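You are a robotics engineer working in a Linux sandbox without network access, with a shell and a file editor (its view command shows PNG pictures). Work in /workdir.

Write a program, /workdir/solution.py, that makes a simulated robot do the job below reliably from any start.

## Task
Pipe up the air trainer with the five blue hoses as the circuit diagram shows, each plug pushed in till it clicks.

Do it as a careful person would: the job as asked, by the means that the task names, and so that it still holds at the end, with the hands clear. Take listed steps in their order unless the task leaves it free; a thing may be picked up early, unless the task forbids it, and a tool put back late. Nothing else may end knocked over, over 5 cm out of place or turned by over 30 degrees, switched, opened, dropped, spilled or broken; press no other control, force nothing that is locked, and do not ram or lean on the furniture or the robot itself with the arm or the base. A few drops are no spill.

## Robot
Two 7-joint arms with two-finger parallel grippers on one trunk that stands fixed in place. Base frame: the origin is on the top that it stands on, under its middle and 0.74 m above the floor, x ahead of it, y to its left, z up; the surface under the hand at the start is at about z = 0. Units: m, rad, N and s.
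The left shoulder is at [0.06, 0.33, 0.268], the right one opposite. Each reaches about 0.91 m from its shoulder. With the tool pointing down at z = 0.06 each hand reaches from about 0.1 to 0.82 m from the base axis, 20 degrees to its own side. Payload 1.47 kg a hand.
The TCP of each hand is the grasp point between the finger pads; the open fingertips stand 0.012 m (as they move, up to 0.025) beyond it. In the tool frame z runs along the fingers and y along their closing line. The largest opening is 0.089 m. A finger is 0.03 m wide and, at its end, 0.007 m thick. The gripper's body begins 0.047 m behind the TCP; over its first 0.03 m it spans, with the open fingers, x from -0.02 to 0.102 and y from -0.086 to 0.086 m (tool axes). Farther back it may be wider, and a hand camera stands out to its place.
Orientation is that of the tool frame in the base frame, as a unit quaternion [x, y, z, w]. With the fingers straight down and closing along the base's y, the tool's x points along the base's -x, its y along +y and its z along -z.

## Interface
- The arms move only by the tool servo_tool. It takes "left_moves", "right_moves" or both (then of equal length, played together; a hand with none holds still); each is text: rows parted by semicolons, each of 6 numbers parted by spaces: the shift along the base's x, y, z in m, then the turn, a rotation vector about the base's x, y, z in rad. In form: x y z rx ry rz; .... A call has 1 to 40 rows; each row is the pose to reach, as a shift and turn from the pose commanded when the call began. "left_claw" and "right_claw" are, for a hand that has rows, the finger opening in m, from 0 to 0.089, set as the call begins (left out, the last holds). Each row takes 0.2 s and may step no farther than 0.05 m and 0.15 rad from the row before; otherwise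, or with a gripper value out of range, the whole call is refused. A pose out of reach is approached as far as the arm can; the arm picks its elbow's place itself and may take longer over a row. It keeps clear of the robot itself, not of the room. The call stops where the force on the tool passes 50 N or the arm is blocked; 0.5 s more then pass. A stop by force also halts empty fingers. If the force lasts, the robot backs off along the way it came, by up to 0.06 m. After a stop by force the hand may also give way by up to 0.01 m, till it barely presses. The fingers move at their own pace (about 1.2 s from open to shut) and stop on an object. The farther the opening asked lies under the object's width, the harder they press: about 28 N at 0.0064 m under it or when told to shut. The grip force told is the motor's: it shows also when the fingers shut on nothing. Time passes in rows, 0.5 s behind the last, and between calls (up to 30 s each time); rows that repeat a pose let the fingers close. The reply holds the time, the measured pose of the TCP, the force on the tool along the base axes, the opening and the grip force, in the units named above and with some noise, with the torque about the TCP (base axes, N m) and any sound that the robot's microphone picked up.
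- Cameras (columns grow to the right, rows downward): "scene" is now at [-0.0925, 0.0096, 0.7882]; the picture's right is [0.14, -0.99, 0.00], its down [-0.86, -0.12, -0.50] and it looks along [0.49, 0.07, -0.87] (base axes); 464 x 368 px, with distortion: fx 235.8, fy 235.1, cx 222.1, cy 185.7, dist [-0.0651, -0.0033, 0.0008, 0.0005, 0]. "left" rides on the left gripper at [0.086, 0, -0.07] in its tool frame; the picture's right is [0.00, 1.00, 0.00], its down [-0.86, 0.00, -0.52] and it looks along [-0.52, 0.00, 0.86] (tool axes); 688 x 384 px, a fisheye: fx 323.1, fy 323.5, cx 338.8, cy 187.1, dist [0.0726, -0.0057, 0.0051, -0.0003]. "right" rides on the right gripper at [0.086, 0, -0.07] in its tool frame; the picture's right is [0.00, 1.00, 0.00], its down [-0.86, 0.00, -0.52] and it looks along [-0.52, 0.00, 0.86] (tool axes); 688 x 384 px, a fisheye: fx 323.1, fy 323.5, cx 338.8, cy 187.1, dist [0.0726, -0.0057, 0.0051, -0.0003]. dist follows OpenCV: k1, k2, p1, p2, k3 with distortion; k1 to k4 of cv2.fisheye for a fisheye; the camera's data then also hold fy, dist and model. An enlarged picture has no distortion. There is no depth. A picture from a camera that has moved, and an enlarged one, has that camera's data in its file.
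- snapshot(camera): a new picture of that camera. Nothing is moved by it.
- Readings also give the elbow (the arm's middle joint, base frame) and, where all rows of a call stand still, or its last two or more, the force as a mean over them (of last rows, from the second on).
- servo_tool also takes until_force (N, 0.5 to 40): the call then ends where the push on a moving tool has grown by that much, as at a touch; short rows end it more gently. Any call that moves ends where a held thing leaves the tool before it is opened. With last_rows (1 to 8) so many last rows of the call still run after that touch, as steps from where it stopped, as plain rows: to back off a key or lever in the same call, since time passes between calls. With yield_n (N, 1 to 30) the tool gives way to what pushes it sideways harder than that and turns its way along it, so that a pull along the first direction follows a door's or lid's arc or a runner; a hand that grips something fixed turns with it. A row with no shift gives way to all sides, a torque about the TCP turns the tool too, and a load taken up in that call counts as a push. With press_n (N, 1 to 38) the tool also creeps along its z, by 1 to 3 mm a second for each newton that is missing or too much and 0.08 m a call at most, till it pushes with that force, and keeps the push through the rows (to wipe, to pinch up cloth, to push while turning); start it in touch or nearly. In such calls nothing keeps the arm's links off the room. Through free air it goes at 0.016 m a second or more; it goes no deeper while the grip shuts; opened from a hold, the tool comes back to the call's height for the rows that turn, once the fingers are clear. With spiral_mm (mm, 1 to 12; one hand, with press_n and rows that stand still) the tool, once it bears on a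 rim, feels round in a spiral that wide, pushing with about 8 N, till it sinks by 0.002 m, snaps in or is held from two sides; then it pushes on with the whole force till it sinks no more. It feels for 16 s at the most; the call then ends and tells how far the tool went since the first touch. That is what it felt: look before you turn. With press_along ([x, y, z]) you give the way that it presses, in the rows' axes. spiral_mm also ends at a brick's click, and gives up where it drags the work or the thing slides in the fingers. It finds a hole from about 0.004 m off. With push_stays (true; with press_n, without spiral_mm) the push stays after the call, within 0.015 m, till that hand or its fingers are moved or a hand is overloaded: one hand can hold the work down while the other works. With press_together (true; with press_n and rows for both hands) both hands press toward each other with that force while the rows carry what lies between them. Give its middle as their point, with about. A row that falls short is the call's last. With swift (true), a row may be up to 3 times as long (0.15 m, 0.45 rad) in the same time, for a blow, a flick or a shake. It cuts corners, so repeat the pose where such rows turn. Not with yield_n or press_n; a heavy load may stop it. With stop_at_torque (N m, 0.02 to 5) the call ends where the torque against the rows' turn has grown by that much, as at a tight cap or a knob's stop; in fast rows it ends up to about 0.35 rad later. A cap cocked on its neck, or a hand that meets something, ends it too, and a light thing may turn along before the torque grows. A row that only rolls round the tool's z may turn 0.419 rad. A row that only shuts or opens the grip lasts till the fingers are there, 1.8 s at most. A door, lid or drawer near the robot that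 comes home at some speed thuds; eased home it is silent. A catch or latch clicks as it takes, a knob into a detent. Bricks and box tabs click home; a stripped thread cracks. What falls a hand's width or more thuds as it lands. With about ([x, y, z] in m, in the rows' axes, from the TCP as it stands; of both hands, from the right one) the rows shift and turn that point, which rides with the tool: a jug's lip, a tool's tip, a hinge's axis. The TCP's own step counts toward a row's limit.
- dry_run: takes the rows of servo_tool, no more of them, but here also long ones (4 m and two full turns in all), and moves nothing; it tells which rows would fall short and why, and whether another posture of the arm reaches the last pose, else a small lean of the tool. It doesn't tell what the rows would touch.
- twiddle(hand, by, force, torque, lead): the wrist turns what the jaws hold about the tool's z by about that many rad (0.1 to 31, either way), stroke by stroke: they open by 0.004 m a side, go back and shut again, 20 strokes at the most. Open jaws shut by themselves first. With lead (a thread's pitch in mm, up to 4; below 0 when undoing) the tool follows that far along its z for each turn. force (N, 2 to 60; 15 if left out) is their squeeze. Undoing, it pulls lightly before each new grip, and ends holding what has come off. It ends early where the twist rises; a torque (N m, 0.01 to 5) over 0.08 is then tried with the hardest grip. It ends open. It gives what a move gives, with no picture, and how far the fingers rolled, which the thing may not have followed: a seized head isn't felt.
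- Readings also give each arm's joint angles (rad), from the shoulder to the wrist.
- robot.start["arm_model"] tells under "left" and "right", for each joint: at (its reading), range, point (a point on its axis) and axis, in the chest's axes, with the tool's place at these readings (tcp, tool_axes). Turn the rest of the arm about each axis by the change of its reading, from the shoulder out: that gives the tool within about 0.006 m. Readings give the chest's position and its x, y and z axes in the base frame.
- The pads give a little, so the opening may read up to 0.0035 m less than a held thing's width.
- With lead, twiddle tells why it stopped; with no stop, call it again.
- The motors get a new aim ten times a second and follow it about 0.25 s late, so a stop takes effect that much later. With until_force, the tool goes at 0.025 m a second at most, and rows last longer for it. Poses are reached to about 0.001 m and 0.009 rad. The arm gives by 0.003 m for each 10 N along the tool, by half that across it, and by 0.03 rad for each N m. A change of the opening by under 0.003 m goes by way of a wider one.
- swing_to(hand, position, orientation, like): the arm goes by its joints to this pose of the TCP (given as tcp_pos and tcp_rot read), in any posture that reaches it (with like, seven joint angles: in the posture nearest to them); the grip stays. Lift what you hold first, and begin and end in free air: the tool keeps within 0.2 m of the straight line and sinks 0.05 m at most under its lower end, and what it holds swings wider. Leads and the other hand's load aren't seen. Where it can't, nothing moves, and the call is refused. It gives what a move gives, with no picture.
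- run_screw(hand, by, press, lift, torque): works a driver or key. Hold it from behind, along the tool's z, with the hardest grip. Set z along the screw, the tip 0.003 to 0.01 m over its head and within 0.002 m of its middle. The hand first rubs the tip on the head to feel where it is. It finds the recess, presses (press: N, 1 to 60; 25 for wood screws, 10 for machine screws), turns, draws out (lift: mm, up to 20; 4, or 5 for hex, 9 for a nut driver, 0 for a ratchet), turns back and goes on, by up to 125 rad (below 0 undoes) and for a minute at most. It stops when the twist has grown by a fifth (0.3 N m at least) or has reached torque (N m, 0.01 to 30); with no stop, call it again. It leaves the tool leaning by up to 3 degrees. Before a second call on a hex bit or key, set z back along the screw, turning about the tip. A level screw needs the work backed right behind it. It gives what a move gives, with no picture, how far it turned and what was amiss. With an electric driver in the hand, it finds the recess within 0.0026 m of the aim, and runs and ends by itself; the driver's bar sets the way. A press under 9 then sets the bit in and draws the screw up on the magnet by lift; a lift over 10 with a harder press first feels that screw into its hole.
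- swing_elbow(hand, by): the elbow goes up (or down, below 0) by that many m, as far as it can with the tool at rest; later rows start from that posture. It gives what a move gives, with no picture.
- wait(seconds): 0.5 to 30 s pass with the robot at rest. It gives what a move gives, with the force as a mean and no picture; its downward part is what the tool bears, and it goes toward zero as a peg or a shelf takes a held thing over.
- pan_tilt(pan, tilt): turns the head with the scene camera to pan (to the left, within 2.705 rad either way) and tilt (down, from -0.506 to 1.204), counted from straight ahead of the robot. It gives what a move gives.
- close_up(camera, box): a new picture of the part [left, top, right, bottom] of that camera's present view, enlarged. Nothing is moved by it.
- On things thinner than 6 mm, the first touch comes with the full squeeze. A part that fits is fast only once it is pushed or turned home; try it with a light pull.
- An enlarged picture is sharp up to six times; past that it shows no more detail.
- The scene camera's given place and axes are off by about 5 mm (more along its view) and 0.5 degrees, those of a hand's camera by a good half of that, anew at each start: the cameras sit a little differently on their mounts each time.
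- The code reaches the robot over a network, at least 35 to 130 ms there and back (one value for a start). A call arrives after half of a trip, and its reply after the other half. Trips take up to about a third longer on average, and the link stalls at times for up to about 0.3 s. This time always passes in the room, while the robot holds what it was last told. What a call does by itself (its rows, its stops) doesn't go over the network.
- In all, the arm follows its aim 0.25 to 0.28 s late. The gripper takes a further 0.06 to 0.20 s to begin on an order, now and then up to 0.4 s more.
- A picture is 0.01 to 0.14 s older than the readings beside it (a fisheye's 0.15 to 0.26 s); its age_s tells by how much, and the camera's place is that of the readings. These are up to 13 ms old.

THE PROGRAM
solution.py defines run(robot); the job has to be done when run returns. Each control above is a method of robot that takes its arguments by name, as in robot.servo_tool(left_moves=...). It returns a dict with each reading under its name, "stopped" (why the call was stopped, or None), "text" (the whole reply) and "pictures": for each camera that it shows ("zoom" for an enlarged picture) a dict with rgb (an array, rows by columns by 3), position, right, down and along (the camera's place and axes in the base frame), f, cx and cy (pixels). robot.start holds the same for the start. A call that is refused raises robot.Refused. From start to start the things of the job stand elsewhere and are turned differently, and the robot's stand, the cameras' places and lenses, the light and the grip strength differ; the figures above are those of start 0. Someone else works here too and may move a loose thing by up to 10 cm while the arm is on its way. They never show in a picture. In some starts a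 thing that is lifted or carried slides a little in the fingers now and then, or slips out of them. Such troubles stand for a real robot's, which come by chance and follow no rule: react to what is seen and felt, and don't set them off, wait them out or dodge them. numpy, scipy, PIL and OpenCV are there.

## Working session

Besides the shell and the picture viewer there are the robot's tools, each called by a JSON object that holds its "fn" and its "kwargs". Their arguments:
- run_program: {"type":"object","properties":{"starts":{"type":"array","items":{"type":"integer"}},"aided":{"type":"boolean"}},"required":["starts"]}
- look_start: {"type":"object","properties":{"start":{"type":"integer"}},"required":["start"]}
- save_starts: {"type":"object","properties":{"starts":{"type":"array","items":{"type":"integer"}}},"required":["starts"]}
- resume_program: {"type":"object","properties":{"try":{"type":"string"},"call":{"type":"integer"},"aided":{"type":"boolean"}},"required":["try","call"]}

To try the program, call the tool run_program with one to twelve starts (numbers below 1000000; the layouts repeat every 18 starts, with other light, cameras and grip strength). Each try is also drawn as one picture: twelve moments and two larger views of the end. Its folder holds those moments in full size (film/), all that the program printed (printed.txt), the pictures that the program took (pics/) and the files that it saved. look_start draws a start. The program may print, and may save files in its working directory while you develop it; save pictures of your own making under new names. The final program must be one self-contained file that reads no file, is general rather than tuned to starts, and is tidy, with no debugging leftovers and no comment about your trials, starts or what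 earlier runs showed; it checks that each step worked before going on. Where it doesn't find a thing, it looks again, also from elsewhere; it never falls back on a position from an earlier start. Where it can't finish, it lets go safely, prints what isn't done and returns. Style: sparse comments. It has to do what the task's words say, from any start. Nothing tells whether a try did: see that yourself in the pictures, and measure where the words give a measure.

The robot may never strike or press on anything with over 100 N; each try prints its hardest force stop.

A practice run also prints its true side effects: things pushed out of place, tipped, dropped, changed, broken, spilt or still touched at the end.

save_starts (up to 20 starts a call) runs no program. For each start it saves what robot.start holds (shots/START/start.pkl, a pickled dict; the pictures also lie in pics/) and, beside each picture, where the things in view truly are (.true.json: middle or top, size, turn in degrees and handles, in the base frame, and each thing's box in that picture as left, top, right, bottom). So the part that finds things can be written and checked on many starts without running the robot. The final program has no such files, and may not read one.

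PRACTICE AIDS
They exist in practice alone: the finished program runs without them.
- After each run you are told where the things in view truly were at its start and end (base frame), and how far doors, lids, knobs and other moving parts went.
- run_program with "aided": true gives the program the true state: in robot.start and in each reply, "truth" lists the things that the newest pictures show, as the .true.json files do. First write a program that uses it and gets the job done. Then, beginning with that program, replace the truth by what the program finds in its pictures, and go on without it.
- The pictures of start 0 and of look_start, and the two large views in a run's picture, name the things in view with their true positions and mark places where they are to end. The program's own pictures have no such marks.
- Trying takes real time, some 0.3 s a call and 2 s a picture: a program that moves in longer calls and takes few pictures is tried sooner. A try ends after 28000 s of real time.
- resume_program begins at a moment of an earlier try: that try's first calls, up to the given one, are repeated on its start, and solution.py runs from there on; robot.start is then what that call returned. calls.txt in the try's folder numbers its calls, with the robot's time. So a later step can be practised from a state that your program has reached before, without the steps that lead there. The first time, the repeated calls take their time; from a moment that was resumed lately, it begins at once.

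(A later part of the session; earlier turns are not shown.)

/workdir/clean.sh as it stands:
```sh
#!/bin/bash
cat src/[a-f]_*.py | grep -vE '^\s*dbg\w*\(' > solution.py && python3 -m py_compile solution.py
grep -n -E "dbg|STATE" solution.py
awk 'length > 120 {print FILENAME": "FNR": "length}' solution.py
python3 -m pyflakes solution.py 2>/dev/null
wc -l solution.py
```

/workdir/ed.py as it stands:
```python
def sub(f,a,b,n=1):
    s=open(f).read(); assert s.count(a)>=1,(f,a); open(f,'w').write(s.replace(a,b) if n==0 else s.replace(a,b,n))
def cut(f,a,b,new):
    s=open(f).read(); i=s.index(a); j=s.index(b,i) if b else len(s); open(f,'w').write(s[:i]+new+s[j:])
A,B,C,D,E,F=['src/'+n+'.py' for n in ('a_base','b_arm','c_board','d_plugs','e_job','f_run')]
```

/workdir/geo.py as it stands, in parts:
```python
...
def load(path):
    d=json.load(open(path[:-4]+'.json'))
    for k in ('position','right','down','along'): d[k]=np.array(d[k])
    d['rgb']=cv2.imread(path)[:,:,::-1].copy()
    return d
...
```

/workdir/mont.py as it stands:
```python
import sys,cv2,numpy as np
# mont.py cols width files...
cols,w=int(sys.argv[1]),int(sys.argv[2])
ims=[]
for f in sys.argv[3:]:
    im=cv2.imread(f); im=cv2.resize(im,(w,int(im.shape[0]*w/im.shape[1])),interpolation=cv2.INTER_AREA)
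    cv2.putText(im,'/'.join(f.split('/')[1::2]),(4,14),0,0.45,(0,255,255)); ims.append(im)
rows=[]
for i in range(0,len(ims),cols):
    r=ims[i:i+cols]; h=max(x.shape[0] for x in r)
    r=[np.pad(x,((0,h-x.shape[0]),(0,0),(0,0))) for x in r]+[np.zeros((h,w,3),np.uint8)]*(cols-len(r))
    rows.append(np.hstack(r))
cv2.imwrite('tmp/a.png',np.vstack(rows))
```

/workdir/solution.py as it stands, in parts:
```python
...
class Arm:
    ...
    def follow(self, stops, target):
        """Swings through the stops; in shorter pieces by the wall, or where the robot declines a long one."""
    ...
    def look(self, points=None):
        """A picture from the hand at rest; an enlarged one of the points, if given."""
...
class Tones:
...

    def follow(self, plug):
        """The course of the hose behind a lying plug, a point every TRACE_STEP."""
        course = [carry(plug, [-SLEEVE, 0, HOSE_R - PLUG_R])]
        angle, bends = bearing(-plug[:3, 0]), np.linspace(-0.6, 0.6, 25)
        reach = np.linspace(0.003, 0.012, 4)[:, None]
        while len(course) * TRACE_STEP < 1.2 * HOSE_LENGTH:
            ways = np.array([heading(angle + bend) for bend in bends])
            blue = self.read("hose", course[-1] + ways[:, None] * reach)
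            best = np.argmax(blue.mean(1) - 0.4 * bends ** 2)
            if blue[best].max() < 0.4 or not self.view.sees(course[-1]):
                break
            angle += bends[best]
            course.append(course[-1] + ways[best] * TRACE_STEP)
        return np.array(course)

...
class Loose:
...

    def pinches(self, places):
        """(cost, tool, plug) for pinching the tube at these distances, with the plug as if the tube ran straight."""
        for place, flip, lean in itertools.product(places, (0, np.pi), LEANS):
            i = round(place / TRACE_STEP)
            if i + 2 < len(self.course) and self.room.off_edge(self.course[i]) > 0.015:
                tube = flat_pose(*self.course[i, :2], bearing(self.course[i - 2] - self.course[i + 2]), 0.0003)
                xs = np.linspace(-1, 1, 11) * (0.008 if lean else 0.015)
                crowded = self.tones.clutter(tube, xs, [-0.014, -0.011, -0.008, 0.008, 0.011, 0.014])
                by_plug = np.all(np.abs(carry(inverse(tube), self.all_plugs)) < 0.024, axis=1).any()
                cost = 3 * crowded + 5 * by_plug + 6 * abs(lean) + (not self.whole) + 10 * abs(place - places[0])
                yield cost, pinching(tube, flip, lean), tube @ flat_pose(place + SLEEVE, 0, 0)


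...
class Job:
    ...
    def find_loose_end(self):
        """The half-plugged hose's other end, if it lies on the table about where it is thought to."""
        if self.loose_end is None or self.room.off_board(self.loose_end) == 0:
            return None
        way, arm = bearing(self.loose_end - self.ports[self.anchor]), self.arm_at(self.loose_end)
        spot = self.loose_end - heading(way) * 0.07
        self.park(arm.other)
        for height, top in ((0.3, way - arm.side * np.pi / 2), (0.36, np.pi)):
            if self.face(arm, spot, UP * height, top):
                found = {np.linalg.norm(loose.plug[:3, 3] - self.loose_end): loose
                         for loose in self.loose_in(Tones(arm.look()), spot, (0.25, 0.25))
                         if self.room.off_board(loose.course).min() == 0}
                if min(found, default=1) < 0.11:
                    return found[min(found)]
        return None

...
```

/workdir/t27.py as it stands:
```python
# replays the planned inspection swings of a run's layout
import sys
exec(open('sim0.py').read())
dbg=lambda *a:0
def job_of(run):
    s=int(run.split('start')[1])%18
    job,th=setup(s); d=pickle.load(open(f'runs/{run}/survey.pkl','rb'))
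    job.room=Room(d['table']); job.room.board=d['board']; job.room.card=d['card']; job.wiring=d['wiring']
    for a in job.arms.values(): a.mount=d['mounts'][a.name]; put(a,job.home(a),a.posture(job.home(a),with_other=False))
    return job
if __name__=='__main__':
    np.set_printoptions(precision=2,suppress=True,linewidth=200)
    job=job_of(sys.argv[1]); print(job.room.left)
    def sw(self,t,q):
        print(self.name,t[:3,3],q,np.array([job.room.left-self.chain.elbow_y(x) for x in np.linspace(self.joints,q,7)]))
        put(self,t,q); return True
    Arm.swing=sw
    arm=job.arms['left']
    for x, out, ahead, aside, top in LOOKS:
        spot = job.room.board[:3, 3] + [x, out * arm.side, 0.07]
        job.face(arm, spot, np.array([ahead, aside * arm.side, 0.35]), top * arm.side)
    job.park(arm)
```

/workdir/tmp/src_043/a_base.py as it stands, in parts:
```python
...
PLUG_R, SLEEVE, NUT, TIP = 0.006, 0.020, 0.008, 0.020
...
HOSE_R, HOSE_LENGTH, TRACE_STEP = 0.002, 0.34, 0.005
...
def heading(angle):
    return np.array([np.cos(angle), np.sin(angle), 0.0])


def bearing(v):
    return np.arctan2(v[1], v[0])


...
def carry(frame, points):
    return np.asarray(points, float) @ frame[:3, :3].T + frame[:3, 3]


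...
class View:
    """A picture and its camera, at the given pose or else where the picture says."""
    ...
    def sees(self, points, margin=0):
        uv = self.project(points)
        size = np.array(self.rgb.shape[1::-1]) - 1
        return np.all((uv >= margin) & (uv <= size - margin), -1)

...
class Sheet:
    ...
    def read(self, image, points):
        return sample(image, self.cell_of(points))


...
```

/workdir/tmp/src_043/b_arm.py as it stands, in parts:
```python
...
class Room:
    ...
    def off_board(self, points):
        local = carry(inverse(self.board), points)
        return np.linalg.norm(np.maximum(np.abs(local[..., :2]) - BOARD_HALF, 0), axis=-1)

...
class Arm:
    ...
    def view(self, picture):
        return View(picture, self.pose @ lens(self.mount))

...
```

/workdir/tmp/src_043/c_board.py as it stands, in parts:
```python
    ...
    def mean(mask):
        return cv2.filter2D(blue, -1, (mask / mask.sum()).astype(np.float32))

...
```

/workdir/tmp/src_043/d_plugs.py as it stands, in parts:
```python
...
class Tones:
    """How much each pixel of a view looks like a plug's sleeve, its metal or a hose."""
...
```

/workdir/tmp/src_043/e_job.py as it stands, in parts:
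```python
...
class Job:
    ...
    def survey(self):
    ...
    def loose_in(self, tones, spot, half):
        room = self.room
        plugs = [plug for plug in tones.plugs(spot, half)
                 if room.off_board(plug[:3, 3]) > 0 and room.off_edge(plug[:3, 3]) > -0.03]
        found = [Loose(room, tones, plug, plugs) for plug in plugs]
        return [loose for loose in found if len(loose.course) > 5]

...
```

View /workdir/tmp/a.png

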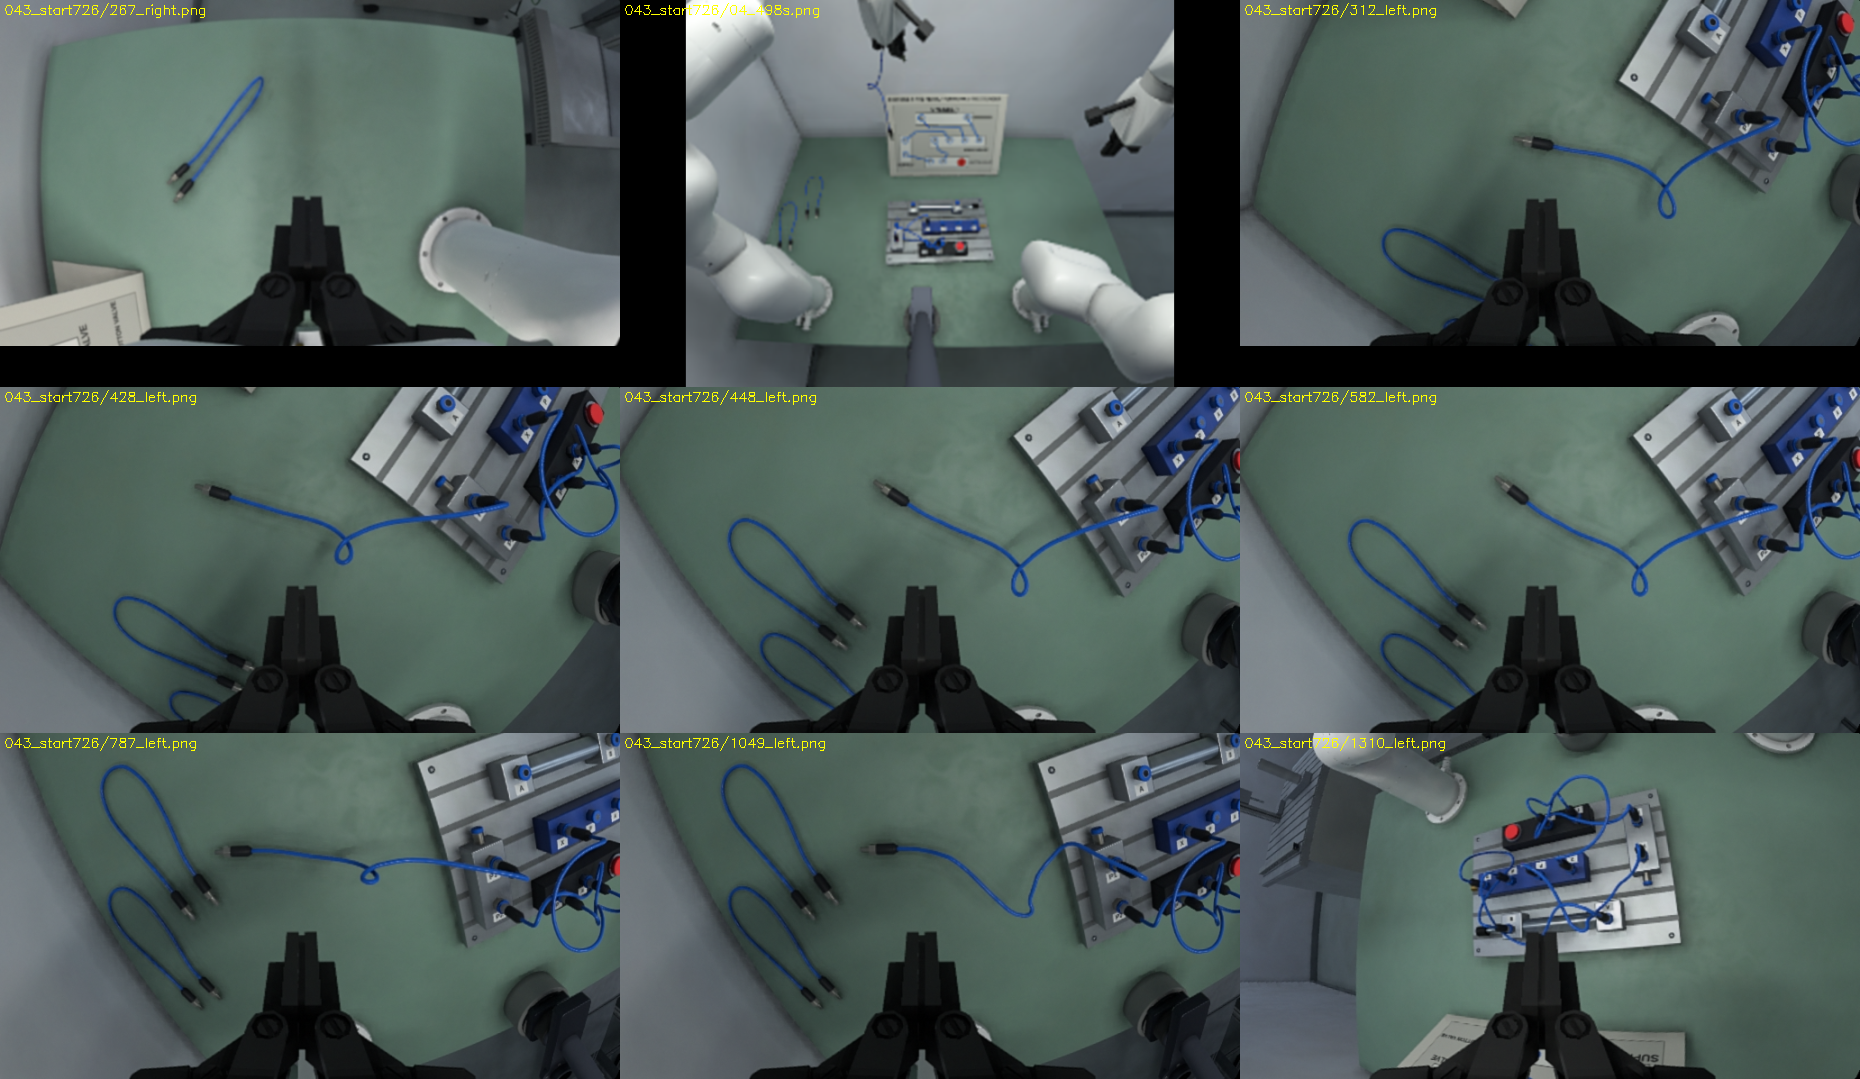

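```bash
cd /workdir && cat > t42.py <<'EOF'
import sys
__name__='x'
exec(open('t27.py').read())
np.set_printoptions(precision=3,suppress=True,linewidth=200)
by={int(f.split('/')[1].split('start')[1])%18:f.split('/')[1] for f in sorted(glob.glob('runs/03[12]_*/survey.pkl'))}
job=job_of(by[726%18])
def follow2(self, plug, sharpest, far=0.012):
    course = [carry(plug, [-SLEEVE, 0, HOSE_R - PLUG_R])]
    angle, bends = bearing(-plug[:3, 0]), np.linspace(-sharpest, sharpest, 25)
    reach = np.linspace(0.003, far, 4)[:, None]
    while len(course) * TRACE_STEP < 1.2 * HOSE_LENGTH:
        ways = np.array([heading(angle + bend) for bend in bends])
        blue = self.read("hose", course[-1] + ways[:, None] * reach)
        best = np.argmax(blue.mean(1) - 0.144 * (bends/sharpest) ** 2)
        if blue[best].max() < 0.4 or not self.view.sees(course[-1]):
            break
        angle += bends[best]
        course.append(course[-1] + ways[best] * TRACE_STEP)
    return np.array(course)
for n in (312,315,357,362,383,386,428,431,448,453,495,500,517,520,562,565,582,587,628,633,650,653,694,697,720,725,766,771,787,792,847,850,891,896,908,913,956,962,981,986,1027,1032,1049):
    f=f'runs/043_start726/pics/{n}_left.png'
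    c=json.load(open(f[:-4]+'.json'))['position']
    tones=Tones(View(load(f)))
    out=[]
    for l in job.loose_in(tones,c[:2],(0.25,0.25)):
        cs=[l.course]+[follow2(tones,l.plug,s) for s in (1.0,1.3,1.6)]
        out.append(('*' if l.plug[1,3]<0.36 else '')+' '.join(f"{len(k)}{'B' if job.room.off_board(k).min()==0 else ''}" for k in cs))
    print(n,' | '.join(sorted(out)))
EOF
python3 t42.py
```

```text
312 *38 80B 79B 79B
315 *25 25 25 25 | 68 68 68 68 | 69 69 68 69
357 *34 73B 72B 71B | 69 69 69 69
362 *34 34 69B 69B | 68 68 68 68 | 68 68 68 68
383 *36 82B 81B 81B
386 *34 53 53 53 | 68 68 68 68 | 68 68 68 69
428 *34 78B 78B 78B | 69 69 69 69 | 69 69 69 69
431 *33 63B 63B 63B | 68 68 68 68 | 68 68 69 69
448 *38 82B 82B 82B | 69 69 69 68 | 69 69 69 69
453 *32 32 32 32 | 69 68 68 68 | 69 68 68 69
495 *34 77B 76B 76B | 69 69 69 69 | 69 69 69 69
500 *33 73B 72B 72B | 68 68 68 68 | 68 68 68 68 | 68 69 69 69
517 *36 81B 81B 81B
520 *34 54 54 53 | 68 68 68 68 | 68 68 68 68
562 *34 79B 79B 79B | 69 69 69 69 | 69 69 69 69
565 *33 61B 61B 60B | 68 68 68 68 | 69 68 68 68
582 *36 82B 82B 82B | 69 69 69 69 | 69 69 69 69
587 *33 33 33 33 | 69 68 68 69 | 69 68 69 69
628 *34 77B 76B 76B | 69 69 69 69 | 69 69 69 69
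633 *33 73B 72B 72B | 68 68 68 68 | 68 68 68 68 | 68 68 69 69
650 *36 82B 81B 81B
653 *34 53 53 53 | 68 68 68 68 | 69 68 68 68
694 *20B 20B 20B 20B | *33 78B 78B 78B | 69 69 69 69 | 69 69 69 69
697 *33 62B 62B 62B | 68 68 68 68 | 69 68 68 69
720 *37 82B 82B 82B | 69 69 68 69 | 69 69 69 68
725 *31 31 31 31 | 68 68 68 68 | 68 68 68 68
766 *34 76B 76B 76B | 69 68 69 69 | 69 69 69 68
771 *33 73B 72B 72B | 68 68 68 68 | 68 68 68 68
787 *30 78B 78B 78B | 69 69 69 69 | 69 69 69 69 | 69 69 69 69 | 69 69 69 70
792 *27 66B 65B 65B | 68 68 68 68 | 69 68 68 69 | 69 69 69 69 | 69 69 69 69
847 
850 68 68 68 68 | 68 68 68 68
891 *19B 19B 19B 18B | *27 27 27 27
896 *65B 64B 65B 64B
908 *18B 18B 18B 48B | *34 62B 62B 62B
913 
956 *31 31 31 31
962 
981 *34 76B 76B 76B | 69 69 68 68 | 69 69 69 68
986 *34 69B 69B 69B | 68 68 68 68 | 68 68 68 68
1027 *20B 20B 20B 82B | *33 71B 71B 70B | 69 69 69 69 | 69 69 69 69
1032 *33 68B 67B 67B | 68 68 68 68 | 68 68 68 68 | 69 68 69 69
1049 *82B 81B 81B 81B | 69 69 69 69 | 69 69 69 69 | 69 69 69 82 | 69 70 69 70
```

```bash
cd /workdir && cat > t43.py <<'EOF'
import sys
__name__='x'
src=open('t42.py').read()
exec(src[:src.index('for n in (312')])
part=int(sys.argv[1]); C=collections.Counter()
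for i,f in enumerate(sorted(glob.glob('runs/04[1-3]_*/pics/*_[lr]*.json'))):
    d=json.load(open(f))
    if i%2!=part or d['along'][2]>-0.9 or not 0.28<d['position'][2]<0.39 or int(f.split('/')[-1].split('_')[0])<30 or '726' in f.split('/')[1]: continue
    run=f.split('/')[1]; s=int(run.split('start')[1])%18
    if globals().get('last')!=run: job=job_of(by[s]); last=run
    p=load(f[:-5]+'.png'); c=d['position']
    tones=Tones(View(p)); isscan=d['along'][2]<-0.995 and c[2]>0.37
    for l in job.loose_in(tones,(c[0],c[1]),(0.3,0.25)):
        k=follow2(tones,l.plug,1.0)
        w=abs(len(k)*TRACE_STEP-HOSE_LENGTH)<0.02
        b0,b1=[bool(job.room.off_board(x).min()==0) for x in (l.course,k)]
        C[('scan' if isscan else 'end','whole',bool(l.whole),bool(w),'board',b0,b1)]+=1
        if b0!=b1: print(f[5:-5],isscan,l.plug[:2,3],len(l.course),len(k),b0,b1,flush=True)
for k in sorted(C): print(k,C[k])
EOF
(timeout 400 python3 t43.py 0 > tmp/a1.txt 2>&1 & timeout 400 python3 t43.py 1 > tmp/a2.txt 2>&1; wait); cat tmp/a1.txt tmp/a2.txt
```

```text
('end', 'whole', False, False, 'board', False, False) 17
('end', 'whole', False, False, 'board', True, True) 81
('end', 'whole', True, True, 'board', False, False) 35
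('end', 'whole', True, True, 'board', True, True) 1
('scan', 'whole', False, False, 'board', False, False) 66
('scan', 'whole', False, True, 'board', False, False) 10
('scan', 'whole', True, False, 'board', False, False) 9
('scan', 'whole', True, True, 'board', False, False) 712
041_start512/pics/451_right False [0.086 0.071] 23 62 False True
043_start729/pics/348_left False [0.126 0.087] 21 21 True False
('end', 'whole', False, False, 'board', False, False) 20
('end', 'whole', False, False, 'board', False, True) 1
('end', 'whole', False, False, 'board', True, False) 1
('end', 'whole', False, False, 'board', True, True) 119
('end', 'whole', False, True, 'board', False, False) 1
('end', 'whole', True, False, 'board', False, False) 2
('end', 'whole', True, False, 'board', True, True) 2
('end', 'whole', True, True, 'board', False, False) 51
('end', 'whole', True, True, 'board', True, True) 4
('scan', 'whole', False, False, 'board', False, False) 75
('scan', 'whole', False, True, 'board', False, False) 9
('scan', 'whole', True, False, 'board', False, False) 10
('scan', 'whole', True, True, 'board', False, False) 620
```

```bash
cd /workdir && python3 - <<'EOF'
exec(open('ed.py').read())
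sub(D,"def follow(self, plug):","def follow(self, plug, sharpest=0.6):")
sub(D,"np.linspace(-0.6, 0.6, 25)","np.linspace(-sharpest, sharpest, 25)")
sub(D,"- 0.4 * bends ** 2)","- 0.144 * (bends / sharpest) ** 2)")
sub(E,'''    def pinches(self, places):
        """(cost, tool, plug) for pinching''','''    def runs_to_trainer(self):
        """Whether the hose leads onto the trainer, be it through a tight loop."""
        return self.room.off_board(np.vstack([self.course, self.tones.follow(self.plug, sharpest=1.0)])).min() == 0

    def pinches(self, places):
        """(cost, tool, plug) for pinching''')
sub(E,'''                         for loose in self.loose_in(Tones(arm.look()), spot, (0.25, 0.25))
                         if self.room.off_board(loose.course).min() == 0}''','''                         for loose in self.loose_in(Tones(arm.look()), spot, (0.25, 0.25)) if loose.runs_to_trainer()}''')
EOF
./clean.sh; diff tmp/solution_043.py solution.py; python3 mont.py 1 688 runs/041_start512/pics/451_right.png; grep -nE "^\s*#|open\(|print\(" solution.py | cut -c1-150; sed -n 1,20p solution.py
```

```text
1794 solution.py
841c841
<     def follow(self, plug):
---
>     def follow(self, plug, sharpest=0.6):
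844c844
<         angle, bends = bearing(-plug[:3, 0]), np.linspace(-0.6, 0.6, 25)
---
>         angle, bends = bearing(-plug[:3, 0]), np.linspace(-sharpest, sharpest, 25)
849c849
<             best = np.argmax(blue.mean(1) - 0.4 * bends ** 2)
---
>             best = np.argmax(blue.mean(1) - 0.144 * (bends / sharpest) ** 2)
1102a1103,1106
>     def runs_to_trainer(self):
>         """Whether the hose leads onto the trainer, be it through a tight loop."""
>         return self.room.off_board(np.vstack([self.course, self.tones.follow(self.plug, sharpest=1.0)])).min() == 0
> 
1650,1651c1654
<                          for loose in self.loose_in(Tones(arm.look()), spot, (0.25, 0.25))
<                          if self.room.off_board(loose.course).min() == 0}
---
>                          for loose in self.loose_in(Tones(arm.look()), spot, (0.25, 0.25)) if loose.runs_to_trainer()}
21:# The trainer, in its own frame: x away from the operator, y to the left.
37:# A plug's frame has its origin between sleeve and nut, and x toward the tip.
55:# ---------------------------------------------------------------- geometry
215:# ---------------------------------------------------------------- arms
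228:# Places to try between two postures: each joint's share of its way, and a step aside from there.
543:        # The same place of the elbow, with the shoulder turned half round.
589:# ---------------------------------------------------------------- table, trainer and diagram
763:# ---------------------------------------------------------------- plugs and hoses
909:# ---------------------------------------------------------------- hoses in space
982:    def is_open(self, port):
1026:# ---------------------------------------------------------------- the job
1028:# The plug in the tool's frame: across the fingers by its nut, or sticking out of them by its sleeve.
1034:# A hose held by its upright plug: how far aside its other end hangs, and at what height that meets the table.
1035:# Lowered slowly, the end brushes the table and stops swinging.
1043:# A hand's views of the trainer: the aim (ahead, outward), the camera's place from there, and the picture's top.
1186:    # -------- looking round
1275:        out = {name for name in self.plugged if thicket.is_open(self.ports[name])}
1334:    # -------- handling
1523:            # The taker follows the plug only as far as leaves room for the giver's hand.
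1560:                # A hand that gives way after a stop can draw the plug up a little.
1750:        # From the near left on, so that the arcs of earlier hoses are out of the way of later ones.
1774:                print(f"Trying again: {trouble}.")
1792:        print(f"Not done: {trouble}. " + (f"Without a plug: {empty}." if empty else "The plugs are unchecked."))
1794:        print("All five hoses have clicked in at both ends.")
"""Pipes up the air trainer as its circuit diagram shows.

The plugs lie flat and the ports face up, so each plug is picked up by its nut
with one hand and passed to the other, which takes the sleeve from behind and
pushes the plug in. The loose end of a hose is laid beside the trainer meanwhile.
"""
import collections
import contextlib
import itertools

import cv2
import numpy as np
from scipy import ndimage
from scipy.optimize import least_squares, minimize
from scipy.spatial import cKDTree
from scipy.spatial.transform import Rotation

UP, FLAT = np.array([0.0, 0.0, 1.0]), np.array([1.0, 1.0, 0.0])
SIDES = {"left": 1, "right": -1}
```

View /workdir/tmp/a.png

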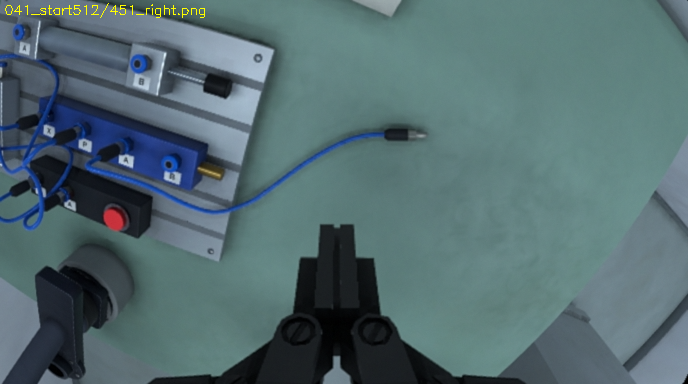

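```bash
cd /workdir && cp solution.py tmp/solution_044.py && cp -r src tmp/src_044
```

```text
(no output)
```

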